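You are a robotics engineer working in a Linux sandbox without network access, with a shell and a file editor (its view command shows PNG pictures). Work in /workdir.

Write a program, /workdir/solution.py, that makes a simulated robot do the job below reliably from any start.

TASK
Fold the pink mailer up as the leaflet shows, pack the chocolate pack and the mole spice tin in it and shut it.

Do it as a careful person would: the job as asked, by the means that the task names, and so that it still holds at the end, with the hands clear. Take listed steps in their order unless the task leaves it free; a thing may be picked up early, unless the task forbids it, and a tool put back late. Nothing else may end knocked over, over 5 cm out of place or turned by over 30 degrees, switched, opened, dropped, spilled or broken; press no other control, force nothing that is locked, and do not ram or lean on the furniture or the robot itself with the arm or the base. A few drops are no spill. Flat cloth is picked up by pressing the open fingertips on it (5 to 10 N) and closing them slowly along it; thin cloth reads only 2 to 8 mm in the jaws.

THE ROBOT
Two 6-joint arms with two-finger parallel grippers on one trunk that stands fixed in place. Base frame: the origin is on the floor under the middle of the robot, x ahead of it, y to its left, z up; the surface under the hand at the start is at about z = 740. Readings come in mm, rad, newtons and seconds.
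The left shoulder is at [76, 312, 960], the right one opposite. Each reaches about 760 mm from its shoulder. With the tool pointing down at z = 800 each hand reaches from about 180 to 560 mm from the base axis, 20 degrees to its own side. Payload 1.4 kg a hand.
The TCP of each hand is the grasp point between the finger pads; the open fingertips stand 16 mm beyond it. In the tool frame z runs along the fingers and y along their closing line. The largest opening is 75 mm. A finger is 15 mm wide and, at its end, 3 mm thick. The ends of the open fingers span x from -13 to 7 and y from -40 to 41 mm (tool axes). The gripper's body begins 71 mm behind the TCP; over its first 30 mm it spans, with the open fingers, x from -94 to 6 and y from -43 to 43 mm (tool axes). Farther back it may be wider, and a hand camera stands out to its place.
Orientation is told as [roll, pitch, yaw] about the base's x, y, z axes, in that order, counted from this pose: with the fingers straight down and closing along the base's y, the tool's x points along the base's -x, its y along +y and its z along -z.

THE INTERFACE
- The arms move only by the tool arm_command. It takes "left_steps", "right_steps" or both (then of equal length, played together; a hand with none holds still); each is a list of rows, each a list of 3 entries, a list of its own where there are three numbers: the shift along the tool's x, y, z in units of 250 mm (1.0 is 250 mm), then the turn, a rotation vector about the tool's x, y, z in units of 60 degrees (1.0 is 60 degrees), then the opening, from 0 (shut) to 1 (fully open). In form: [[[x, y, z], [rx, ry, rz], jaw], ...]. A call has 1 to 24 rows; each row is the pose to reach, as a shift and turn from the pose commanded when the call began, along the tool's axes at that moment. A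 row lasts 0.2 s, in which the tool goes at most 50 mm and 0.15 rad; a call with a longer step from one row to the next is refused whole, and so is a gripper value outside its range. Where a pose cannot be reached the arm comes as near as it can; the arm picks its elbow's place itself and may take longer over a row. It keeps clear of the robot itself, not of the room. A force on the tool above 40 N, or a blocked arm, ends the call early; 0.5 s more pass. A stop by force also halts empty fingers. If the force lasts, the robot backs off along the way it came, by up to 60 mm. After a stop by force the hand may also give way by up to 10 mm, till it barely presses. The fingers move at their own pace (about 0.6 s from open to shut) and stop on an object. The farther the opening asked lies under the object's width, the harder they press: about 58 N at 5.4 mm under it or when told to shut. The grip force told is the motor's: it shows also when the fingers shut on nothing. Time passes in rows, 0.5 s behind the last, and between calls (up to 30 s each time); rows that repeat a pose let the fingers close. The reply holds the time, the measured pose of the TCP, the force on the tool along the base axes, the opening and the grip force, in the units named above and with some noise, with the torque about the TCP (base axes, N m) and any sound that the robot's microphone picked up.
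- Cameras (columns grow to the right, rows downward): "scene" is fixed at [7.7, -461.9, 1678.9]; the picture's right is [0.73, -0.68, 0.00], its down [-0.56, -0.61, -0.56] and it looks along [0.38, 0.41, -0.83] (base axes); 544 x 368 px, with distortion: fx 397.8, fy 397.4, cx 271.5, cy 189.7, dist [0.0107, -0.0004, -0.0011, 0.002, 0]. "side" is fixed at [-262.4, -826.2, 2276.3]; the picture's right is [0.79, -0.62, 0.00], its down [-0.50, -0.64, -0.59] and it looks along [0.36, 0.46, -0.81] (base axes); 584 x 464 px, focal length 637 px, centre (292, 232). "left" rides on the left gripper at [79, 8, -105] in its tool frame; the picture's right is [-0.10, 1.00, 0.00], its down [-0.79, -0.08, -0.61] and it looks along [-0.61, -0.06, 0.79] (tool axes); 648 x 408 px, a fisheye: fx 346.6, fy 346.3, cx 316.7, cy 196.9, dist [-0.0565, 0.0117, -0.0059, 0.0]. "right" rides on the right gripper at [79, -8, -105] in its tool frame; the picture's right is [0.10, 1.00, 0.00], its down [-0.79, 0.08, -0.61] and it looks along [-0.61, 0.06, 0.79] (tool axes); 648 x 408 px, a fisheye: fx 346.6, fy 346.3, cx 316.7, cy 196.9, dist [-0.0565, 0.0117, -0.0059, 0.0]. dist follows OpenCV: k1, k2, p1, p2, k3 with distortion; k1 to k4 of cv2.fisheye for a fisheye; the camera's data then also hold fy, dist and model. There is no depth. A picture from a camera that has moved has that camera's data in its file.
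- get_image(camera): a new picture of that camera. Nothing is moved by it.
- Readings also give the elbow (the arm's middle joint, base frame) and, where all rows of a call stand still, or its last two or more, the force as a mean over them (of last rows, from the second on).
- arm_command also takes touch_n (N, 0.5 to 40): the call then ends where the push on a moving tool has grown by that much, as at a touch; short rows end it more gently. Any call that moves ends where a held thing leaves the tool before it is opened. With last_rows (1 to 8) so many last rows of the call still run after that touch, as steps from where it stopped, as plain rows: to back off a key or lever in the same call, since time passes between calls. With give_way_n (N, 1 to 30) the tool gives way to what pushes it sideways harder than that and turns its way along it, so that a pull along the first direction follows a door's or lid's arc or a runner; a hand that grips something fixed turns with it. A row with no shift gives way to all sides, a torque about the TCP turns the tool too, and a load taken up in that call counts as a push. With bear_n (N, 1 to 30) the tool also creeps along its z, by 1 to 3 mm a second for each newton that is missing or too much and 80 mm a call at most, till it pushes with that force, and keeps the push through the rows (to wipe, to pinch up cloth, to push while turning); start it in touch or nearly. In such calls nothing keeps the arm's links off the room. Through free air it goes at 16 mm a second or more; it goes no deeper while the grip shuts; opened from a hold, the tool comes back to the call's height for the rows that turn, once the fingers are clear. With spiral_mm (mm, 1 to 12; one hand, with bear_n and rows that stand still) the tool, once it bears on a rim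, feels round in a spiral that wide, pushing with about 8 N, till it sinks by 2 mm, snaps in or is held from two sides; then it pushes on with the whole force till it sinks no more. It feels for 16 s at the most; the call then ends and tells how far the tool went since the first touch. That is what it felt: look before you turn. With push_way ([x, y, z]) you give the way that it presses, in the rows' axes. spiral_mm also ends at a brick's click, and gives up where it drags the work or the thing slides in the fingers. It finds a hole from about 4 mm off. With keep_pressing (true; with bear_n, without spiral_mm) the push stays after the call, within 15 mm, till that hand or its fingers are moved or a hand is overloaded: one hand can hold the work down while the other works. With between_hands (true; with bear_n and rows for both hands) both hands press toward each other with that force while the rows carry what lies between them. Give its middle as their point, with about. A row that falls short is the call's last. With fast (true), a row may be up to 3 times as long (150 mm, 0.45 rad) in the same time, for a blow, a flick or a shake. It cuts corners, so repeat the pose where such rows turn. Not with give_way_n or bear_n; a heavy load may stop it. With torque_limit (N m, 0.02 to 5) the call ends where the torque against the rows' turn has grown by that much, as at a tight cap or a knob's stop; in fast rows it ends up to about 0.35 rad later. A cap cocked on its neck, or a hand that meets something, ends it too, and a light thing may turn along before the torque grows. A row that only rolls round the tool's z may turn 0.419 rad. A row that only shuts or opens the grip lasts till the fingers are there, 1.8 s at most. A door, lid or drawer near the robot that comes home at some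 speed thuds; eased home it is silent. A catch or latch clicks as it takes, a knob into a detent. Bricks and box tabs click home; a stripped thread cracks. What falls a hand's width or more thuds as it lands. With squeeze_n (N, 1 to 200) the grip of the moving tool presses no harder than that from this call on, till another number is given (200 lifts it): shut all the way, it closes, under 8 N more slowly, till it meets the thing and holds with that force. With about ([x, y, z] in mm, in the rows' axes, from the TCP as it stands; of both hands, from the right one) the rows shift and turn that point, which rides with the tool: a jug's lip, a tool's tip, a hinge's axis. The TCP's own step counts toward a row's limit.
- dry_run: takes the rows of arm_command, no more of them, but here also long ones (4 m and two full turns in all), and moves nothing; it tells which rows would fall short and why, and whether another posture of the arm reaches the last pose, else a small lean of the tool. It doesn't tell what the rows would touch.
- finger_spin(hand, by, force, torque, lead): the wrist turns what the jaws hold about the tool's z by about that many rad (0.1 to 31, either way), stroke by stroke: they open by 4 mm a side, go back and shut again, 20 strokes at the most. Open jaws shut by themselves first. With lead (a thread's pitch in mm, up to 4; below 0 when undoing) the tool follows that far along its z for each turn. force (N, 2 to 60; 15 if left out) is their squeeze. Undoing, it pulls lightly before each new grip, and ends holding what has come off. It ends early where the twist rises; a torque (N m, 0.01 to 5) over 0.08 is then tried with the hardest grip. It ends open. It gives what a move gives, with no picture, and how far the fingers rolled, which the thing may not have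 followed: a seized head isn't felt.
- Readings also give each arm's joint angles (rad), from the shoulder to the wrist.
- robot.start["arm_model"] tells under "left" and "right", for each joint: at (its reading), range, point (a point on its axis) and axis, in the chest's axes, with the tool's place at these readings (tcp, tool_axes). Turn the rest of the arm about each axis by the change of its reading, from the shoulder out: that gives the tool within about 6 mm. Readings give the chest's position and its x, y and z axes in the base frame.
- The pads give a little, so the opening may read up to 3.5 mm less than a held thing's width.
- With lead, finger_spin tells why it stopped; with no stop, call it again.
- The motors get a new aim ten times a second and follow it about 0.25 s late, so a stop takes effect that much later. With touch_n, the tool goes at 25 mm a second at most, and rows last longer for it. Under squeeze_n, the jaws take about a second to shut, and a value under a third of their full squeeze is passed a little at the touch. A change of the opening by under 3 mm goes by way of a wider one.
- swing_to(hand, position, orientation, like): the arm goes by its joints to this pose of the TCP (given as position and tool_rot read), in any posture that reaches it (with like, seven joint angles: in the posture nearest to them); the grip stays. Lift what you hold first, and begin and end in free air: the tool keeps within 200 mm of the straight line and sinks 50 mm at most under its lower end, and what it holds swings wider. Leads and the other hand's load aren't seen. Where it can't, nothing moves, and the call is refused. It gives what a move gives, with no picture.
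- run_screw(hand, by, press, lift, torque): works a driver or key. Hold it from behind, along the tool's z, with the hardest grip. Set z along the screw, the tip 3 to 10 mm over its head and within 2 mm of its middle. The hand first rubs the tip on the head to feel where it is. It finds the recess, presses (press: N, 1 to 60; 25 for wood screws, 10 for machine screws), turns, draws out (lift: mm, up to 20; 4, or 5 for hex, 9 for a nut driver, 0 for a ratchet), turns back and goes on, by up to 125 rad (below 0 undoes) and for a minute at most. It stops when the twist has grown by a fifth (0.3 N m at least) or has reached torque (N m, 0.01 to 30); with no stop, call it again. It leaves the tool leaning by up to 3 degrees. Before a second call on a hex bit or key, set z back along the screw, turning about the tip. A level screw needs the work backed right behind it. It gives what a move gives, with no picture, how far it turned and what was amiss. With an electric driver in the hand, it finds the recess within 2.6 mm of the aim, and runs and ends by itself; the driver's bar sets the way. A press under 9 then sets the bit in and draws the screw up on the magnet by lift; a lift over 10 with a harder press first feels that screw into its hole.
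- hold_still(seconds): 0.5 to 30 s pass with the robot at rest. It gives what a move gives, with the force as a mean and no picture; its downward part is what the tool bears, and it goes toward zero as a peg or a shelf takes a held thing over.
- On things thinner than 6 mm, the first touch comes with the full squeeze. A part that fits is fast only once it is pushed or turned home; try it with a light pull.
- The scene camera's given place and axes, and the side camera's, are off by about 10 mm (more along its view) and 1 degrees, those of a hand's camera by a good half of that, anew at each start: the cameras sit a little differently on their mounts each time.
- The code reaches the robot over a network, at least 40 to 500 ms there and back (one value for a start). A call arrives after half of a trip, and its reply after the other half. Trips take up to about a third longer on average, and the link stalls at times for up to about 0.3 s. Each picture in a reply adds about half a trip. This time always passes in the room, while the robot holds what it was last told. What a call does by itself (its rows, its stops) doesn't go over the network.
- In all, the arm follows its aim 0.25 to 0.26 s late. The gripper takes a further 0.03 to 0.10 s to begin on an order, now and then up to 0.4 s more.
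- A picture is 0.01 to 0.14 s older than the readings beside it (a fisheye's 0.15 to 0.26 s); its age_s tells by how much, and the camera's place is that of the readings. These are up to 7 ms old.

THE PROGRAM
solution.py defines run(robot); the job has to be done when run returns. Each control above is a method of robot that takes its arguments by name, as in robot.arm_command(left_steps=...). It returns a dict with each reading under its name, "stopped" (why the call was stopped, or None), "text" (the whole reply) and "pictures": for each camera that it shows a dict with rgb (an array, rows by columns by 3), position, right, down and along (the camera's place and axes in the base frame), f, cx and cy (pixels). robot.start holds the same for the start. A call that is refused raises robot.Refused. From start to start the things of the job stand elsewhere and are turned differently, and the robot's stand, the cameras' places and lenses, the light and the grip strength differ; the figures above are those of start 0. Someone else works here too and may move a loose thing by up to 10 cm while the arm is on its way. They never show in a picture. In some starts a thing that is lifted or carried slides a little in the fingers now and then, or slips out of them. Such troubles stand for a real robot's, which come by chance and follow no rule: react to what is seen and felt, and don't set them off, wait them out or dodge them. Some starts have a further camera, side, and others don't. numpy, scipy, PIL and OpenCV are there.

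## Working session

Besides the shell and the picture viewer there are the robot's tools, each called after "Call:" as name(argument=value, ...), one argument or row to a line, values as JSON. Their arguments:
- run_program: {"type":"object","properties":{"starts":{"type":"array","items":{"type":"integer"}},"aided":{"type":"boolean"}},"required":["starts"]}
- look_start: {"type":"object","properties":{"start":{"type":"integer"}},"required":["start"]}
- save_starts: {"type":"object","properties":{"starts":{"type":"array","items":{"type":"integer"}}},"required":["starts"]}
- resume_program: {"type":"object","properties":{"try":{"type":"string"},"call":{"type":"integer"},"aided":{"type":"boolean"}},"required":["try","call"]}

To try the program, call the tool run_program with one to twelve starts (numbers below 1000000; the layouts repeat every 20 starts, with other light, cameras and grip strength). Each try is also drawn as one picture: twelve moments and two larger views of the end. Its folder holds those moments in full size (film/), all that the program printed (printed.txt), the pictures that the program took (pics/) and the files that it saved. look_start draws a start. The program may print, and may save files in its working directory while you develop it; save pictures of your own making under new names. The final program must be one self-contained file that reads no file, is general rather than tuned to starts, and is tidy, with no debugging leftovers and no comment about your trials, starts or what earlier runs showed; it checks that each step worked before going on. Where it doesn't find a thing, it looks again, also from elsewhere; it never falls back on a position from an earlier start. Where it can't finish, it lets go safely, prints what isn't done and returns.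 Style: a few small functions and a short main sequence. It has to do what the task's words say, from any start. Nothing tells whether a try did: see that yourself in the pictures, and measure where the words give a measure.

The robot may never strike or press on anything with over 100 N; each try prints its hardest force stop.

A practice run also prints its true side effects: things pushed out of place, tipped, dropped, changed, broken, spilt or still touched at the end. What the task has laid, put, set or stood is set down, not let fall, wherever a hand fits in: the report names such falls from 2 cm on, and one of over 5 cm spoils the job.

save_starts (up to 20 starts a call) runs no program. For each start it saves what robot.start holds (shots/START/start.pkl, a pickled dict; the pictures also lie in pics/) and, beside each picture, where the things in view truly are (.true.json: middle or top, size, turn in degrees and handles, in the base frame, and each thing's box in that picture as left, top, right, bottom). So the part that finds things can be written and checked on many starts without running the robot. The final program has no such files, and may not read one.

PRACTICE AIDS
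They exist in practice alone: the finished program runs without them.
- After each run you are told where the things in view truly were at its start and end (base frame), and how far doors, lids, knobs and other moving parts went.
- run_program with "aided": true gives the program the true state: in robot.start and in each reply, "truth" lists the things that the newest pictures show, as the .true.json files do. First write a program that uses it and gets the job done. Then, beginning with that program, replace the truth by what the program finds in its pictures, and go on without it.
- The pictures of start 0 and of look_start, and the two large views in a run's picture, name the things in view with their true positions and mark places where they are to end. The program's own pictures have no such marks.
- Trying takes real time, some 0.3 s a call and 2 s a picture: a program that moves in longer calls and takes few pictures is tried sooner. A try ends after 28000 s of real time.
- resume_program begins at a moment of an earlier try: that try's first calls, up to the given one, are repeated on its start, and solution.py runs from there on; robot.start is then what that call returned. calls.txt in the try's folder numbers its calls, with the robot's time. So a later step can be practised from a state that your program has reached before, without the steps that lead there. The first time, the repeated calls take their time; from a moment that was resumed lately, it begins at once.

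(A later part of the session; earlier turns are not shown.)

```bash
cd /workdir && cat src/z_main.py src/f_things.py
```

```text
# ---------------------------------------------------------------- the job

def attempt(cell, action, *hopes):
    """Runs an action, backs off if it goes wrong, and looks at what has come of it."""
    outcome = None
    try:
        outcome = action()
    except Setback:
        cell.back_off()
    cell.look(*hopes)
    return outcome


def make_room(cell, x, exactly=False):
    """Clears the things out of the way and brings the mailer to where the hands can work on it."""
    for _ in range(10):
        blocking = [thing for thing, place in cell.things.items() if in_the_way(thing, place)]
        if blocking:
            hand = getattr(cell, blocking[0].side)
            attempt(cell, lambda: park(hand, blocking[0]))
        elif (np.abs(cell.box.place - (x, 0, 0)) > ((4, 8, 2.5) if exactly else (10, 15, 4.5))).any():
            attempt(cell, lambda: drag(cell, vec(x, 0, 0)))
            exactly = False
        else:
            return
    raise Unfinished("the mailer could not be brought into place")


def ensure(hand, step, what, x, goals, tries=5):
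    """Repeats a step, ever more firmly, till it is seen to have worked. The goals give, for each
    crease that it moves, the least angle that will do and the angle to expect."""
    cell = hand.cell
    for count in range(tries + 1):
        if all(cell.box[name] >= least for name, (least, _) in goals.items()):
            return
        if count < tries:
            make_room(cell, x, exactly=count > 0)
            attempt(cell, lambda: step(hand, 3 * count), {name: hope for name, (_, hope) in goals.items()})
    raise Unfinished(f"could not {what}")


def prepare(cell):
    find_blank(cell)
    calibrate(cell, HIGH_VIEWS)
    for thing in THINGS:
        seek(getattr(cell, thing.side), thing)
    make_room(cell, 340)
    calibrate(cell, LOW_VIEWS)
    cell.look()


def fold_walls(cell):
    def ears(end):
        return {f"{side} {end} ear": (-90, -12) for side in ("left", "right")}

    ensure(cell.left, start_back_wall, "lift the back wall", 342, {"back": (21, 28), "left back ear": (-90, 14)})
    ensure(cell.left, fold_back_wall, "fold the back wall up", 409, {"back": (78, 87), **ears("back")})
    ensure(cell.left, start_front_wall, "lift the front wall", 434, {"front": (25, 48), "left front ear": (-90, 0)})
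    ensure(cell.left, fold_front_wall, "fold the front wall up", 434, {"front": (80, 88), **ears("front")})


def fold_all_ears(cell):
    for hand in cell.hands:
        ears = {f"{hand.name} {end} ear": (80, 90) for end in ("front", "back")}
        ensure(hand, fold_ears, f"fold the {hand.name} ears in", 412, ears)


def fold_side(hand):
    """Lifts a side, rolls it over and presses it home. Till its tab is heard to click, it is locked anew."""
    cell, clicks, presses = hand.cell, hand.cell.clicks, 0
    names = [f"{hand.name} {panel}" for panel in ("outer", "rim", "inner")]
    lifted, sprung, rolled = (dict(zip(names, angles)) for angles in ((10, 21, 2), (50, 52, 64), (90, 90, 90)))
    for _ in range(12):
        closed = cell.box[names[0]] > 76
        if closed and presses > 2 * (cell.clicks == clicks):
            locked = names + [f"{hand.name} {end} ear" for end in ("front", "back")]
            cell.box = cell.box.folded(dict.fromkeys(locked, 90))
            cell.locked.update(locked)
            return
        make_room(cell, 412)
        presses = presses + 1 if closed else 0
        if closed:
            attempt(cell, lambda: seat_side(hand, cell.clicks == clicks), rolled, sprung)
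        elif sum(cell.box[name] for name in names) < 20:
            attempt(cell, lambda: start_side(hand), lifted)
        else:
            attempt(cell, lambda: roll_side(hand), rolled, sprung)
    raise Unfinished(f"could not roll the {hand.name} side over")


def fold_sides(cell):
    for hand in cell.hands:
        fold_side(hand)


def pack_things(cell):
    for thing in THINGS:
        for _ in range(5):
            make_room(cell, 400)
            attempt(cell, lambda: pack(getattr(cell, thing.side), thing))
            if lies_in_tray(cell, thing):
                del cell.things[thing]
                break
        else:
            raise Unfinished(f"could not pack the {thing.name}")


def close_lid(cell):
    for hand in cell.hands:
        ensure(hand, fold_wing, f"fold the {hand.name} wing", 400, {hand.name + " wing": (86, 93)})
    ensure(cell.left, fold_flap, "fold the flap", 400, {"flap": (25, 40)})
    ensure(cell.left, shut_lid, "shut the lid", 400, {"lid": (84, 90), "flap": (60, 88), "back": (0, 90)})


def run(robot):
    cell = Cell(robot)
    to_do = [prepare, fold_walls, fold_all_ears, fold_sides, pack_things, close_lid]
    try:
        while to_do:
            to_do[0](cell)
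            to_do.pop(0)
    except (Unfinished, Setback) as why:
        cell.back_off()
        print(f"Stopped: {why}. Not done:", ", ".join(step.__name__.replace("_", " ") for step in to_do))


# ---------------------------------------------------------------- the things to be packed

THINGS = CHOCOLATE, TIN
# Where each goes, and its heading and tilt, which keep the wrist off the lid. The tin lies on the chocolate.
BERTHS = {CHOCOLATE: (vec(10, 0, CARD + 5), -90, 13), TIN: (vec(4, 0, CARD + HEIGHT), 0, 0)}
SEARCH_VIEWS = [((440, 270, 190), tool(0, 0, 0)), ((330, 290, 200), tool(0, -10, 0)), ((470, 390, 180), tool(10, 10, 0)),
                ((390, 170, 250), tool(-20, 0, 0)), ((260, 220, 220), tool(-30, -15, 0))]
ORIGIN = 0, 0, 0


def glimpse(hand, thing, p, R):
    """Where a thing is seen to lie from a pose, or None."""
    hand.loosen().glide(p, R, 75).go()
    hand.cell.dwell(1.5)  # a stretched arm is slow to come to rest
    return find_thing(hand.cell.picture(hand), thing)


def seek(hand, thing):
    """Looks for a thing on the table, from one place after the other."""
    for view in SEARCH_VIEWS:
        place = glimpse(hand, thing, *hand.placed(ORIGIN, *view))
        if place is not None:
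            hand.cell.things[thing] = place
            return place
    raise Setback(f"the {thing.name} is not to be seen")


def grip_for(hand, thing, place):
    """The turn and lean, and if need be the tilt across, with which the arm reaches a thing best."""
    def poses(turn, lean, tilt):
        p, R = hand.placed((*place[:2], turn), 6 * Z, rot(tilt * U) @ tool(0, lean, 0))
        return (p, R), (p + 50 * Z - 25 * R[:, 2] * (1, 1, 0), R)

    def ease(grip):
        try:
            joints = [hand.joints_for(*pose, 0, hand.arm.home) for pose in poses(*grip)]
        except Setback:
            return -np.inf
        room = (hand.arm.true_pose(joints[1]) @ hand.arm.mount)[0, 3] - 190  # between the camera and the trunk
        elbow = min(q[2] for q in joints) - 25
        return min(15, room, elbow, *map(hand.arm.margin, joints)) - grip[1] / 20 - abs(grip[2]) / 2 - abs(grip[0] - outward) / 50

    outward = np.degrees(np.arctan2(*(place[:2] - hand.arm.points[0][:2])[::-1]))
    if thing is TIN:
        grips = [(outward + turn, lean, 0) for turn in (0, -35, 35, -70, 70) for lean in (36, 44)]
    else:
        turn = outward + (place[2] - outward + 90) % 180 - 90
        grips = [(turn, lean, tilt) for lean in (20, 28, 36, 44) for tilt in (0, -8, 8, -16, 16, -24, 24)]
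    grip = max(grips, key=ease)
    return *poses(*grip), grip[1]


def check_grip(hand, thing):
    if abs(hand.opening() - thing.width) > 7:
        raise Setback(f"the {thing.name} is not in the hand")


def pick(hand, thing, place):
    """Takes a thing by its sides, once a look from close by shows it under the hand. Gives the lean."""
    for _ in range(4):
        (p, R), (above, _), lean = grip_for(hand, thing, place)
        seen = glimpse(hand, thing, above, R)
        seen = seek(hand, thing) if seen is None else seen
        turned = abs((seen[2] - place[2] + 90) % 180 - 90) * (thing is CHOCOLATE)
        place, moved = seen, norm(seen[:2] - place[:2])
        if moved < 15 and turned < 10:
            p = hand.placed(place, 6 * Z, R)[0]
            hand.settle(p + 24 * Z, (2.5, 2.5, 2.5), step=12).to(p, step=6).go()
            hand.to(jaw=0).wait(6).go(squeeze_n=25)
            check_grip(hand, thing)
            return lean
    raise Setback(f"the {thing.name} does not keep its place")


def put(hand, thing, p, height):
    """Sets the held thing down at p from a height, lets go and rises again."""
    check_grip(hand, thing)
    hand.settle(vec(*p[:2], height), (2, 2, 5), step=25).to(p + 16 * Z, step=10).go()
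    hand.set_down(p + 5 * Z)
    check_grip(hand, thing)
    hand.to(jaw=thing.width + 8).wait(2).go(squeeze_n=200)
    hand.to((*p[:2], max(height, 50)), step=15).go()


def in_the_way(thing, place):
    """Whether a thing lies where the blank or the hands will pass."""
    corners = cv2.boxPoints((tuple(place[:2]), (thing.length, thing.width), place[2] * (thing.length > thing.width)))
    x, y = corners.T * [[1], [np.sign(thing.spot[1])]]
    return y.min() < 350 and x.min() < 495 or y.min() < abs(thing.spot[1]) - 42 and x.min() < 610


def park(hand, thing):
    lean = pick(hand, thing, hand.cell.things[thing])
    p, R = hand.placed((*thing.spot, 0), NONE, tool(0, lean, 0))
    hand.loosen().by(20 * Z, step=10).to(p + 26 * Z, R, step=25).go()
    put(hand, thing, p, 26)
    seek(hand, thing)


def pack(hand, thing):
    """Puts a thing in the middle of the tray, clear of where the flap and the wings will come."""
    p, heading, tilt = BERTHS[thing]
    lean = pick(hand, thing, seek(hand, thing))
    hand.loosen().by(25 * Z, step=10).to((-5, 215, 35), tool(heading, lean, 0, tilt), step=25).go()
    check_grip(hand, thing)
    hand.to((-5, 170, 95), step=20).to((*p[:2], 95), step=25).go()
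    put(hand, thing, p, 95)


def lies_in_tray(cell, thing):
    """Whether the last pictures show enough of a thing's colour inside the tray."""
    grid = np.mgrid[-46:47:2, -72:73:2, 1:2].reshape(3, -1).T * vec(1, 1, BERTHS[thing][0][2] + HEIGHT)
    points = carried(on_table(cell.box.place), grid)
    return any(sample(colours_of(picture, thing)[0], picture.project(carried(inv(picture.pose), points))).mean() > 0.06
               for picture in cell.pictures)
```

```bash
cd /workdir && cat src/e_folds.py
```

```text
# ---------------------------------------------------------------- the tray

BACK = Crease((51.5, 68, 1.5), U, Z, 12)
SIDE = Crease((0, 88.2, 1.5), V, Z, 0)
FRONT = Crease((-51.5, 70, 1.5), -U, Z, 13)
BACK_KEYS = [(14, 90, 6, -78, 70, 0.3), (55, 90, 6, -80, 70, 0.3), (78, 90, 6, -95, 72, 0.3),
             (100, 90, 6, -99, 70, 0.3), (125, 87, 6, -100, 68, 0.3), (145, 85, 6, -100, 66, 0.3)]
FRONT_KEYS = [(20, 58, 16, -58, 46, 0.3, 0, 0), (45, 51, 15, -58, 48, 0.3, 0, 0), (75, 51, 9, -58, 52, 0.3, 0, 0),
              (100, 51, 6, -56, 52, 0.3, 0, 15), (125, 50, 4, -54, 52, 0.1, 0, 40), (148, 50, 2, -52, 52, 0, 0, 45)]


def raise_ear(hand, u, heading):
    """Bends a flat ear up a little, so that a finger can get under its wall."""
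    ear = Crease((u, 80, 1.5), V, Z, 0)
    scoop(hand, tool(heading, 60), [ear.point(angle, 47) for angle in np.linspace(0, 44, 9)])
    hand.to((u, 140, 32), step=8).go()


def start_back_wall(hand, _):
    hold(hand.other, (0, 5), tool(-90, 20, 0), 24)
    if hand.cell.box["left back ear"] < 11:
        raise_ear(hand, 82, -90)
    way = rot(-80 * Z) @ U
    slide_under(hand, vec(94, 72, 3.2), tool(-80, 68), way)
    fold(hand, Crease((51.5, 74, 1.5), U, Z, 13), [(5, 42, 2, -80, 68, 0, 75)], (5, 62, 18), dwell=1, step=4)
    hand.by(15 * Z - 75 * way, step=20).by(50 * Z).go()
    release(hand.other)


def start_front_wall(hand, _):
    hold(hand.other, (-15, -10), tool(-90, 30, 0, 6), 23)
    if hand.cell.box["left front ear"] < 11:
        raise_ear(hand, -78, -98)
    slide_under(hand, vec(-99, 70, 3.2), tool(-62, 66), -V)
    keys = [(4, 48, 2, -62, 66, 0.3, 75), (50, 50, 4, -62, 66, 0.4, 50), (90, 50, 6, -60, 62, 0.3, 24)]
    fold(hand, FRONT, keys, (4, 90, 35), dwell=2, step=5)
    hand.to((-100, 165, 55)).loosen().to((-60, 160, 70), tool(-90, 45), 0)
    for gap in (-34, 18, -10):  # bends the ear back, or it would jam on the side wall
        hand.to(FRONT.point(50, 36, gap) + 50 * V, step=14).wait(2)
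    hand.by(40 * V + 40 * Z).go()
    release(hand.other)


def swing_back_wall(hand, keys, top, dwell):
    """The shut fingers go behind the lid from the side and swing it up with the back wall."""
    rest = hand.cell.box["back"]
    first = np.clip(rest - 24, 14, 52)
    p, R = key_pose(BACK, keys, first)
    hand.loosen().to((40, 220, 110), tool(-75, 65), 0).to(p + 100 * V - 20 * U + 10 * Z, R).to(p + 80 * V - 14 * U)
    hand.to(p, step=20).go()
    fold(hand, BACK, keys, (first, top, 66), rest, dwell)
    hand.to((95, 170, 100), tool(-78, 68)).to((40, 225, 110)).go()


def fold_back_wall(hand, more):
    holder = hand.other
    hold(holder, (-22, -10), tool(0, 57, -90), 24, height=35)
    swing_back_wall(hand, BACK_KEYS, 150 + more, 6)
    release(holder, 40)
    holder.to((-25, 110, 80), tool(-90, 30, 0)).go()


def swing_front_wall(hand, top, dwell):
    """The shut fingers go behind the raised front wall and swing it on."""
    rest = hand.cell.box["front"]
    first = np.clip(rest - 20, 20, 58)
    p, R = key_pose(FRONT, FRONT_KEYS, first)
    hand.loosen().to((-80, 190, 90), R, 0).to(p - 70 * R[:, 2] - 8 * U).to(p, step=20).go()
    fold(hand, FRONT, FRONT_KEYS, (first, top, 84), rest, dwell)
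    hand.by(30 * Z).to((-50, 180, 100)).go()


def fold_front_wall(hand, more):
    hold(hand.other, (19, -10), tool(-90, 38, 0, 6), 20)
    swing_front_wall(hand, 149 + more, 6)
    release(hand.other)


def fold_ear(hand, end, top):
    """Folds the front ear (end -1) or the back ear (end 1) in."""
    crease = Crease((end * 52.5, 85, 15), V, -end * U, 3.6)
    keys = [(-35, 46, 32, -76, 55), (0, 36, 13, -72, 55), (50, 34, 7, -72, 55), (100, 34, 4, -72, 55), (150, 34, 5, -72, 52)]
    if end > 0:
        keys = [(-35, 38, 20, -78, 55), (0, 34, 7, -88, 55), (50, 34, 6, -95, 55), (100, 34, 4, -85, 55), (150, 34, 5, -62, 55)]
    p, R = key_pose(crease, keys, -35)
    hand.loosen().to(p + (5 * end, 55, 35), R, 0).to(p).go()
    fold(hand, crease, keys, (-35, top, 75), step=9)
    hand.by(45 * V + 20 * Z).to((0, 190, 55)).go()


def fold_ears(hand, more):
    ears = {hand.name + " front ear": -1, hand.name + " back ear": 1}
    hold(hand.other, *ON_BASE, 20)
    for name, end in ears.items():
        if hand.cell.box[name] < 82:
            fold_ear(hand, end, 150 + 2 * more)
    release(hand.other, 90)


def inner_wall_point(outer, top, radius):
    """A point on the inner wall, with the outer wall at one angle and the two top creases together at another."""
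    return SIDE.point(outer, 63.1) + 6.8 * SIDE.way(outer + top / 2) + radius * SIDE.way(outer + top)


def start_side(hand):
    hold(hand.other, *ON_BASE, 22)
    angles = [0, 1.5, 3, 5, 10, 15, 21, 27, 33, 40]
    scoop(hand, tool(-90, 60), [inner_wall_point(angle, 1.1 * angle, 56) - 25 * U for angle in angles])
    hand.to((-25, 235, 50), step=20).by(15 * V + 40 * Z).go()
    release(hand.other, 90)


def roll_side(hand):
    """The upper finger rolls the inner wall over the ears while the lower one backs the outer wall."""
    def reach(*keys):
        for v, z, lean, jaw, push_v, push_z in keys:
            shy = min(lean, 40) / 5  # keeps the gripper's body off the wing
            hand.to((-16 - shy, v, z), tool(-90, lean, forward=26 + shy), jaw, (0, push_v, push_z), step=9, turn=4.6)
        hand.go(chunk=3)

    box, outer = hand.cell.box, hand.cell.box[hand.name + " outer"]
    hold(hand.other, *ON_BASE, 22)
    if box[hand.other.name + " outer"] < 80:  # the ears of a wall that leans out stand in the way
        swing_back_wall(hand, [BACK_KEYS[1], (88, 90, 6, -87, 69)], 88, 0.5)
        swing_front_wall(hand, 91, 0.5)
    if box[hand.name + " rim"] + box[hand.name + " inner"] < 75:
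        hand.loosen().to((-15, 250, 100), tool(-90, 60, forward=18), 0).to((-15, 250, 20)).to((-15, 198, 9), step=15).go()
        hand.finger = -1
        reach((159, 74, 56, 0, -3, 1), (113, 96, 48, 0, -4, -1), (85, 95, 46, 66, -3, -3), (60, 80, 44, 43, -2, -4))
    else:  # it has been rolled before and has sprung open
        hand.loosen().finger = 1
        hand.to((-15, 200, 70), tool(-90, 56, forward=20), 75).to((-15, 185, 5)).to((-15, 135, 5), step=12).go()
        reach(*((*SIDE.point(angle, 44, 3)[1:], 56, 75, -6 * sin(angle), 6 * cos(angle)) for angle in (15, 40, 65, 90)))
        hand.finger = -1
    hand.other.share = 0
    reach((54, 70, 40, 48, 0, -5), (54, 60, 38, 47, 0, -7), (58, 44, 24, 36, 3, -5), (65, 27, 6, 26, 3, -3))
    lock_side(hand)
    release(hand.other, 90)


def lock_side(hand):
    """The fingers close lightly round both walls and slide down till the tab clicks into its slot."""
    clicks = hand.cell.clicks
    for shut in (8.2, 7.5, 8.2):
        hand.loosen().to(jaw=max(23, hand.last.jaw)).to((-15, 80, 24), tool(-90, 0, forward=26), 23, NONE, step=9)
        hand.settle(vec(-15, 80, 24), (2.5, 2, 2))
        for v, z, jaw in ((83, 26.5, 17), (85, 29, 12), (86, 31, shut), (86, 32, shut)):
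            hand.to((-15, v, z), jaw=jaw)
        hand.go()
        hand.to((-15, 86, 28), push=-10 * Z).to((-15, 86, 14), step=3).go()
        hand.to(hand.at(), push=NONE)
        if hand.cell.clicks > clicks:
            break
    hand.to(jaw=30).wait(1).to((-36, 86, 88)).go()


def seat_side(hand, lock_anew):
    if lock_anew:
        hand.loosen().to((-45, 84, 110), tool(-90, 0, forward=26), 38).to((-20, 82, 40), step=15).go()
        lock_side(hand)
    hold_rim(hand)
    release(hand, 110)


# ---------------------------------------------------------------- the lid

LID = Crease((53, 0, 64.5), U, Z, 0)
LID_LENGTH = 99.6


def fold_wing(hand, more):
    """The other hand pinches the lid from above while this one folds its wing."""
    holder, upright = hand.other, rot(-7 * V)

    def on_lid(v, height):
        return vec(59, 0, 64) + upright @ vec(0, v, height)

    p = on_lid(-10, 96)
    holder.loosen().to((30, 200, 172), tool(-90, 25, 0, 7), 75).to((72, 130, 172)).to((72, -2, 172))
    holder.to(p + 20 * U, step=15).to(p, jaw=0, step=8).wait(2).go()
    crease = Crease(on_lid(76.7, 58), V, upright @ -U, 5.5)
    keys = [(-20, 42, 10, -86, 62), (50, 42, 6, -86, 62), (100, 42, 4, -76, 65), (145, 42, 4, -55, 65)]
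    start, R = key_pose(crease, keys, -20)
    hand.loosen().to((40, 200, 130), R, 0).to(start + 45 * V + 10 * Z).to(start).go()
    fold(hand, crease, keys, (-20, 148 + 2 * more, 70), step=8)
    hand.by(70 * V + 20 * Z).go()
    holder.to(jaw=50).wait(1).by((8, 8, 16)).to((60, 130, 172)).to((30, 200, 170)).go()


def fold_flap(hand, _):
    """Pinches the flap and turns it forward. It must stay springy, since it holds the lid shut."""
    def pose(lid, flap):
        return LID.point(lid, LID_LENGTH) + 25 * LID.way(lid + flap) + vec(3, 15, 0), tool(-90, 35, 0, lid + flap - 90)

    cell, holder, top = hand.cell, hand.other, 85
    hold_rim(holder)
    p, R = pose(90, 0)
    hand.loosen().to((50, 200, 190), R, 60).to(p + 60 * V + 10 * Z).to(p, step=15).to(jaw=0).wait(3).go()
    for flap in np.linspace(0, top, 18)[1:]:
        lid = 90 - min(6, flap / 7)
        hand.to(*pose(lid, flap), push=0.106 * springback(flap) * LID.way(lid - 90))
    hand.go(chunk=6)
    cell.dwell(3)
    for flap in np.linspace(top, 40, 8)[1:]:
        hand.relax().to(*pose(86, flap), push=NONE)
    hand.to(jaw=40).wait(1).by(-50 * hand.aim().R[:, 2]).by((10, 30, 30), jaw=0).go()
    release(holder, 110)


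def fork(lid, flap, gap, on_lid, on_flap):
    """The pose, opening and push with which one fingertip bears on the lid and one on the flap."""
    outside_lid, outside_flap = LID.way(lid - 90), LID.way(lid + flap - 90)
    first = LID.point(lid, LID_LENGTH - 25, 1.5)
    span = LID.point(lid, LID_LENGTH) + 40 * LID.way(lid + flap) + (1.5 + gap) * outside_flap - first
    along = vec(0, -sin(50), -cos(50))
    span[1] = -span @ along / along[1]
    R = np.c_[np.cross(along, unit(span)), -unit(span), along]
    if R[:, 0] @ (outside_lid + outside_flap) > 0:
        R = R @ rot(180 * Z)
    push = -on_lid * outside_lid - on_flap * outside_flap
    return first + span / 2 + 30 * V - 4 * R[:, 0], R, min(norm(span), 75), push


def shut_lid(hand, _):
    """Swings the lid down, tucks the flap in behind the front wall and presses the lid home."""
    cell, holder = hand.cell, hand.other
    hold_rim(holder)
    p, R, jaw, _ = fork(82, 35, 3, 0, 0)
    hand.loosen().to(p + (8, 90, 30), R, jaw).to(p + 8 * U, step=20).to(p).go()
    for keys in ([(100, 38, 3, 3, 0)], [(115, 50, 0, 2, 1), (125, 75, 0, 1, 5)], [(133, 100, 0, 3, 8), (140, 110, 0, 4, 8)],
                 [(147, 110, 0, 4, 8), (156, 106, 0, 4, 8)], [(158, 90, 0, 4, 3), (162, 70, 2, 5, 0)],
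                 [(170, 40, 6, 8, 0)], [(176, 15, 8, 10, 0), (181, 0, 8, 14, 0)]):
        for key in keys:
            hand.to(*fork(*key), step=6, turn=5.7)
        hand.go().correct()
    cell.dwell(4)
    hand.relax().to(push=NONE).by(15 * Z, step=3).by((0, 100, 80)).go()
    release(holder, 110)
```

```bash
cd /workdir && cat src/b_vision.py
```

```text
# ---------------------------------------------------------------- the mailer

class Panel:
    """A panel of the flat blank. Its corners run anticlockwise; its first side is its crease."""

    def __init__(self, parent, corners):
        self.parent, self.corners = parent, np.array(corners, float)
        ends = np.c_[self.corners, np.full(len(corners), CARD / 2)]
        self.pivot, self.axis = ends[0], unit(ends[1] - ends[0])
        points, ways = [], []
        for a, b in zip(ends, np.roll(ends, -1, 0)):
            count = int(norm(b - a) / 7) + 2
            points += list(np.linspace(a, b, count))
            ways += [unit(b - a)] * count
        self.points, self.ways = np.array(points), np.array(ways)

    def mirrored(self, parent, signs):
        return Panel(parent, np.roll(self.corners[::-1], 2, 0) * signs)

    def holds(self, point):
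        return cv2.pointPolygonTest(self.corners.astype(np.float32), tuple(point[:2]), False) >= 0


def blank():
    ear = Panel("back", [(54.5, 85), (112, 85), (110, 108), (96, 132), (56, 132)])
    panels = {
        "base": Panel(None, [(-51.5, -88.2), (51.5, -88.2), (51.5, 88.2), (-51.5, 88.2)]),
        "front": Panel("base", [(-51.5, -85), (-51.5, 85), (-113.8, 85), (-113.8, -85)]),
        "back": Panel("base", [(51.5, 85), (51.5, -85), (114.7, -85), (114.7, 85)]),
        "lid": Panel("back", [(114.7, 76.7), (114.7, -76.7), (214.3, -76.7), (214.3, 76.7)]),
        "flap": Panel("lid", [(214.3, 72.4), (214.3, -72.4), (252, -72.4), (265, -66), (271.2, -53),
                              (271.2, 53), (265, 66), (252, 72.4)]),
    }
    left = {
        "front ear": ear.mirrored("front", (-1, 1)),
        "back ear": ear,
        "wing": Panel("lid", [(117, 76.7), (208, 76.7), (188.6, 131), (159, 131), (141, 118), (129, 107), (120, 92)]),
        "outer": Panel("base", [(-52.8, 88.2), (52.8, 88.2), (52.8, 151.3), (-52.8, 151.3)]),
        "rim": Panel("left outer", [(-52.8, 151.3), (52.8, 151.3), (52.8, 158.1), (-52.8, 158.1)]),
        "inner": Panel("left rim", [(-48.6, 158.1), (48.6, 158.1), (45.6, 218.5), (-45.6, 218.5)]),
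    }
    for name, panel in left.items():
        panels["left " + name] = panel
        panels["right " + name] = panel.mirrored(panel.parent.replace("left", "right"), (1, -1))
    for panel in panels.values():
        beyond = panel.points + 0.8 * np.cross(panel.ways, Z)
        panel.cut = np.array([not any(p.holds(point) for p in panels.values()) for point in beyond])
    return panels


PANELS = blank()
INDEX = {name: 3 + i for i, name in enumerate(PANELS)}
OWNER = np.concatenate([[i] * len(panel.points) for i, panel in enumerate(PANELS.values())])
POINTS, WAYS, CUT = (np.concatenate([getattr(p, key) for p in PANELS.values()]) for key in ("points", "ways", "cut"))


class Box:
    """The mailer's place on the table (x, y, yaw) and the angle of every crease."""

    def __init__(self, state):
        self.state = np.array(state, float)
        self.place = self.state[:3]

    def __getitem__(self, name):
        return self.state[INDEX[name]]

    def folded(self, angles):
        box = Box(self.state)
        box.state[[INDEX[name] for name in angles]] = list(angles.values())
        return box

    def moved(self, place):
        return Box(np.r_[place, self.state[3:]])

    def frames(self):
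        """Where each panel has gone from the flat blank, in the box's frame."""
        poses = {"base": np.eye(4)}
        for name, panel in list(PANELS.items())[1:]:
            poses[name] = poses[panel.parent] @ hinged(panel.pivot, panel.axis, self[name])
        return poses

    def seen_from(self, camera):
        """The outlines' points, their directions and half the card's thickness, in a camera's frame."""
        poses = (inv(camera) @ on_table(self.place) @ np.array(list(self.frames().values())))[OWNER]
        R = poses[:, :3, :3]
        points = np.einsum("nij,nj->ni", R, POINTS) + poses[:, :3, 3]
        return points, np.einsum("nij,nj->ni", R, WAYS), R[:, :, 2] * CARD / 2


def flat_box(place):
    return Box(np.r_[place, np.zeros(len(PANELS))])


# ---------------------------------------------------------------- pictures

def sample(image, pixels, outside=0.0):
    return map_coordinates(image, [pixels[..., 1], pixels[..., 0]], order=1, cval=outside)


def disc(size):
    return cv2.getStructuringElement(cv2.MORPH_ELLIPSE, (size, size))


class Picture:
    """A picture from a hand's fisheye camera, split into pink card, cut edges and the rest."""

    def __init__(self, hand, data):
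        self.hand, self.jaw = hand, hand.opening()
        self.q = hand.joints(told_camera(data) @ inv(hand.arm.told_mount))
        self.focus, self.centre, self.dist = vec(data["f"], data["fy"]), vec(data["cx"], data["cy"]), data["dist"]
        self.rgb = cv2.GaussianBlur(data["rgb"].astype(np.float32), (0, 0), 0.7)
        self.locate()
        self.table = self.table_colour()
        tint = self.table / self.table.mean()
        self.colour = self.rgb / tint
        g = self.colour[..., 1]
        r, b = (np.where(self.rgb[..., i] > 250, np.maximum(self.colour[..., i], g), self.colour[..., i]) for i in (0, 2))
        total = r + g + b + 30
        room = np.clip(255 / tint[0] - g, 0, None) + np.clip(255 / tint[2] - g, 0, 0.035 * g)
        self.magenta = (r - 2 * g + b) * np.clip(0.13 * total / (room + 0.5), 1, 12)  # over-exposed card is paler
        self.pink = np.clip(self.magenta / (0.11 * total), 0, 1)
        dark = total < (0.2 + 0.35 * self.own_gripper()) * self.table.sum() + 30
        white = (room < 3) | (self.rgb[..., 1] > 245)
        hidden = (dark | white | (r - 2 * g + b > 0.3 * total)).astype(np.uint8)
        self.clear = 1.0 - cv2.dilate(cv2.morphologyEx(hidden, cv2.MORPH_OPEN, disc(9)), disc(5)).astype(np.float32)
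        filled = cv2.morphologyEx(self.pink, cv2.MORPH_CLOSE, disc(11))
        self.face_gain = (filled - 0.5) * self.clear
        self.cut_gain = (0.2 * filled + 2 * (filled - self.pink)) * self.clear

    def locate(self):
        self.pose = self.hand.arm.true_pose(self.q) @ self.hand.arm.mount

    def own_gripper(self):
        """Marks where the camera may see its own gripper."""
        mask, y = np.zeros(self.rgb.shape[:2], np.uint8), self.jaw / 2
        half = np.array([(7, y + 3, 17), (7, y + 8, -13), (7, y + 25, -53), (7, 65, -55), (7, 65, -105)])
        corners = carried(inv(self.hand.arm.mount), np.r_[half, half[::-1] * (1, -1, 1)])
        cv2.fillPoly(mask, [np.int32(self.project(corners))], 1)
        return cv2.dilate(mask, np.ones((31, 31)))

    def table_colour(self):
        """The grey table as this camera shows it, from the least pink of the bright pixels that look at it."""
        pixels = np.mgrid[4:self.rgb.shape[1]:8, 4:self.rgb.shape[0]:8].reshape(2, -1).T
        x, y = self.on_plane(pixels, TABLE).T
        colours = self.rgb[pixels[:, 1], pixels[:, 0]]
        colours = colours[(np.abs(x - 440) < 190) & (np.abs(y - 35) < 290) & (colours.min(1) > 85) & (colours.max(1) < 245)]
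        if len(colours) < 60:
            return np.full(3, 150, np.float32)
        magenta = colours @ vec(1, -2, 1) / colours.mean(1)
        return np.median(colours[np.abs(magenta - np.quantile(magenta, 0.12, method="nearest")) < 0.05], 0)

    def stretch(self, angle):
        return 1 + np.polyval([*self.dist[::-1], 0], np.minimum(angle, 1.2) ** 2)

    def project(self, points):
        side = np.hypot(points[..., 0], points[..., 1]) + 1e-9
        angle = np.arctan2(side, points[..., 2])
        return points[..., :2] * (angle * self.stretch(angle) / side)[..., None] * self.focus + self.centre

    def on_plane(self, pixels, z):
        """Where pixels look at a level plane."""
        flat = (pixels - self.centre) / self.focus
        angle = radius = norm(flat, axis=1)
        for _ in range(6):
            angle = radius / self.stretch(angle)
        rays = np.c_[unit(flat) * np.sin(angle)[:, None], np.cos(angle)] @ self.pose[:3, :3].T
        return self.pose[:2, 3] + rays[:, :2] * (z - self.pose[2, 3]) / np.minimum(rays[:, 2:], -1e-3)

    def render(self, points, half):
        """Paints the panels from far to near: their number on their faces, 255 on their cut edges."""
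        toward = -np.sign((points * half).sum(1))[:, None] * half
        near, far = (np.int32(self.project(p) * 4) for p in (points + toward, points - toward * CUT[:, None]))
        depth = norm(points, axis=1)
        parts = [np.flatnonzero(OWNER == i) for i in range(len(PANELS))]
        labels = np.zeros(self.pink.shape, np.uint8)
        for part in sorted(parts, key=lambda part: -depth[part].max()):
            cv2.fillPoly(labels, [far[part]], 255, shift=2)
            cv2.fillPoly(labels, [near[part]], int(OWNER[part[0]]) + 1, shift=2)
        return labels, toward

    def agreement(self, box):
        """How well a box explains the picture, and the most that it could."""
        points, _, half = box.seen_from(self.pose)
        labels = self.render(points, half)[0]
        faces, cuts = cv2.inRange(labels, 1, 254), cv2.inRange(labels, 255, 255)
        return sum(cv2.mean(gain, mask)[0] * cv2.countNonZero(mask)
                   for gain, mask in ((self.face_gain, faces), (self.cut_gain, cuts)))

    def edges(self, image, pixels, normals, reach):
        """Looks along the normals for the nearest strong fall in an image: its place and its height."""
        steps = np.arange(-reach - 1.5, reach + 1.6, 0.5)
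        line = sample(image, pixels[:, None] + normals[:, None] * steps[:, None], np.nan)
        fall, steps = np.nan_to_num(line[:, :-4] - line[:, 4:]), steps[2:-2]
        rows = np.arange(len(fall))
        best = (fall * np.exp(-0.5 * (steps / reach) ** 2))[:, 1:-1].argmax(1) + 1
        before, peak, after = (fall[rows, best + k] for k in (-1, 0, 1))
        along = steps[best] + np.clip(0.25 * (before - after) / np.minimum(before - 2 * peak + after, -1e-6), -0.5, 0.5)
        return pixels + normals * along[:, None], peak

    def normals(self, points, ways):
        pixels = self.project(points)
        return pixels, unit(self.project(points + ways) - pixels)[:, ::-1] * vec(1, -1)

    def match(self, box, camera, reach):
        """Pairs the outline points where pink should end with where it does end."""
        points, ways, half = box.seen_from(camera)
        labels, toward = self.render(points, half)
        pixels, normals = self.normals(points + toward, ways)
        sides = [map_coordinates(labels, (pixels + k * normals).T[::-1], order=0) for k in (-1.5, 1.5)]
        own, bare = [side == OWNER + 1 for side in sides], [side % 255 == 0 for side in sides]
        outward = 1.0 * (own[0] & bare[1]) - (own[1] & bare[0])
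        used = np.flatnonzero(outward * (sample(self.clear, pixels) > 0.99))
        normals = normals[used] * outward[used, None]
        found, height = self.edges(self.magenta, pixels[used], normals, reach)
        beyond = np.minimum(*(sample(self.pink, found + k * normals) for k in (1.5, 3)))
        good = (height > 8) & (beyond < 0.7) & (sample(self.clear, found) > 0.99)
        face = np.sign((toward * half).sum(1))[used, None]
        return used[good], face[good], found[good], normals[good], len(used)


def robust(errors, scale):
    return np.sign(errors) * scale * np.sqrt(np.log1p((errors / scale) ** 2))


def search(pictures, box, names, widest=32, finest=2):
    """Shifts the box and swings the named creases, in ever finer steps, to explain the pictures best."""
    def score(state):
        if np.abs(state[3:] - 60).max() > 95:
            return -np.inf
        return sum(picture.agreement(Box(state)) for picture in pictures) - np.abs(state - box.state)[3:].sum()

    state, best = box.state, score(box.state)
    moves = np.eye(len(state))[[0, 1, 2] + [INDEX[name] for name in names]]
    moves[2] /= 2
    for size in widest / 2.0 ** np.arange(np.log2(widest / finest) + 1):
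        for _ in range(5):
            before = best
            for move in moves:
                for trial in (state + size * move, state - size * move):
                    value = score(trial)
                    if value > best + 2:
                        state, best = trial, value
                        break
            if best == before:
                break
    return best, Box(state)


def refine(pictures, box, spread, camera_spread, reaches=(8, 4, 3)):
    """Fits the box and the cameras' poses to the edges, as far as the spreads let them move.
    Also gives the share of the expected edges that were found where they belong."""
    spreads = np.r_[spread, np.tile(np.repeat(camera_spread, 3), len(pictures))]
    free = np.flatnonzero(spreads)

    def unpack(x):
        change = np.zeros(len(spreads))
        change[free] = x * spreads[free]
        shifts = change[len(spread):].reshape(-1, 6)
        return Box(box.state + change[:len(spread)]), [p.pose @ shifted(s) for p, s in zip(pictures, shifts)]

    def misses(x):
        trial, cameras = unpack(x)
        for picture, camera, (used, face, found, normals, _) in zip(pictures, cameras, matches):
            points, _, half = trial.seen_from(camera)
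            yield ((picture.project(points[used] + face * half[used]) - found) * normals).sum(1)

    x = np.zeros(len(free))
    for reach in reaches:
        trial, cameras = unpack(x)
        matches = [picture.match(trial, camera, reach) for picture, camera in zip(pictures, cameras)]
        x = least_squares(lambda x: np.r_[robust(np.concatenate(list(misses(x))), reach / 4), x], x, max_nfev=5).x
    hits = sum((np.abs(miss) < 1.5).sum() for miss in misses(x))
    return *unpack(x), hits / max(40, sum(match[-1] for match in matches))


def finger_outline(jaw):
    """Points on the edges of the fingers' flat faces, and the way out from them, in the tool's frame."""
    z = np.r_[np.arange(12, -11, -2.0), np.arange(-18, -49, -3.0)]
    slope = np.where(z > -13, 0.166, 0.404)
    y = jaw / 2 + np.where(z > -13, 2.27 + (12 - z) * slope, 8.68 - (18 + z) * slope)
    points = np.r_[np.c_[np.full(len(z), 7), y, z], [(7, jaw / 2 + 0.8, 15)] * 4]
    out = np.r_[unit(V + np.outer(slope, Z)), [Z] * 4]
    return np.r_[points, points * (1, -1, 1)], np.r_[out, out * (1, -1, 1)]


def fit_mount(pictures, told):
    """Where the camera sits on the gripper, from where it sees the fingers."""
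    def misses(x):
        view = inv(told @ shifted(x))
        return np.concatenate([((picture.project(carried(view, points)) - found) * normals).sum(1)
                               for picture, points, found, normals in matches])

    x, spread = np.zeros(6), vec(20, 20, 20, 1, 0.4, 1)
    for reach in (22, 12, 5, 4):
        view, matches = inv(told @ shifted(x)), []
        for picture in pictures:
            points, out = finger_outline(picture.jaw)
            seen, out = carried(view, points), out @ view[:3, :3].T
            pixels, normals = picture.normals(seen, np.cross(out, view[:3, 0]))
            normals *= np.sign(((picture.project(seen + out) - pixels) * normals).sum(1))[:, None]
            found, height = picture.edges(-picture.rgb[..., 0], pixels, normals, reach)
            matches.append((picture, points[height > 20], found[height > 20], normals[height > 20]))
        x = least_squares(lambda x: np.r_[robust(misses(x), max(0.5, reach / 8)), x / spread], x).x
    return told @ shifted(x)


Thing = namedtuple("Thing", "name side length width hues spot")
HEIGHT = 20
CHOCOLATE = Thing("chocolate pack", "left", 85, 48, (0.45, 1.3), (555, 312))
TIN = Thing("spice tin", "right", 55, 55, (-0.2, 0.3), (545, -255))


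def colours_of(picture, thing):
    """The pixels that have a thing's own colour, and those that may belong to it."""
    r, g, b = cv2.split(picture.colour)
    warmth, hue = (r - b) / (r + g + b + 30), (g - b) / np.maximum(r - b, 1)
    own = (warmth > 0.24) & (hue > thing.hues[0]) & (hue < thing.hues[1])
    return np.float32(own), cv2.morphologyEx(np.uint8((warmth > 0.16) & (hue < thing.hues[1])), cv2.MORPH_CLOSE, disc(3))


def find_thing(picture, thing):
    """Where a thing lies on the table: its middle and the heading of its length, or None."""
    own, mask = colours_of(picture, thing)
    best, place = 22, None
    for contour in cv2.findContours(mask, cv2.RETR_EXTERNAL, cv2.CHAIN_APPROX_NONE)[0]:
        pixels = contour[:, 0]
        if len(pixels) < 30 or own[cv2.fillPoly(0 * mask, [pixels], 1) > 0].mean() < 0.1:
            continue
        low, high = (cv2.convexHull(np.float32(picture.on_plane(pixels, TABLE + z))) for z in (0, HEIGHT))
        area, footprint = cv2.intersectConvexConvex(low, high)  # what the outline covers both at its foot and its top
        if area > 0.55 * thing.length * thing.width:
            (x, y), sides, heading = cv2.minAreaRect(footprint)
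            miss = abs(max(sides) - thing.length) + abs(min(sides) - thing.width)
            if miss < best and 150 < x < 780 and abs(y) < 600:
                best, place = miss, vec(x, y, heading + 90 * (sides[1] > sides[0]))
    return place
```

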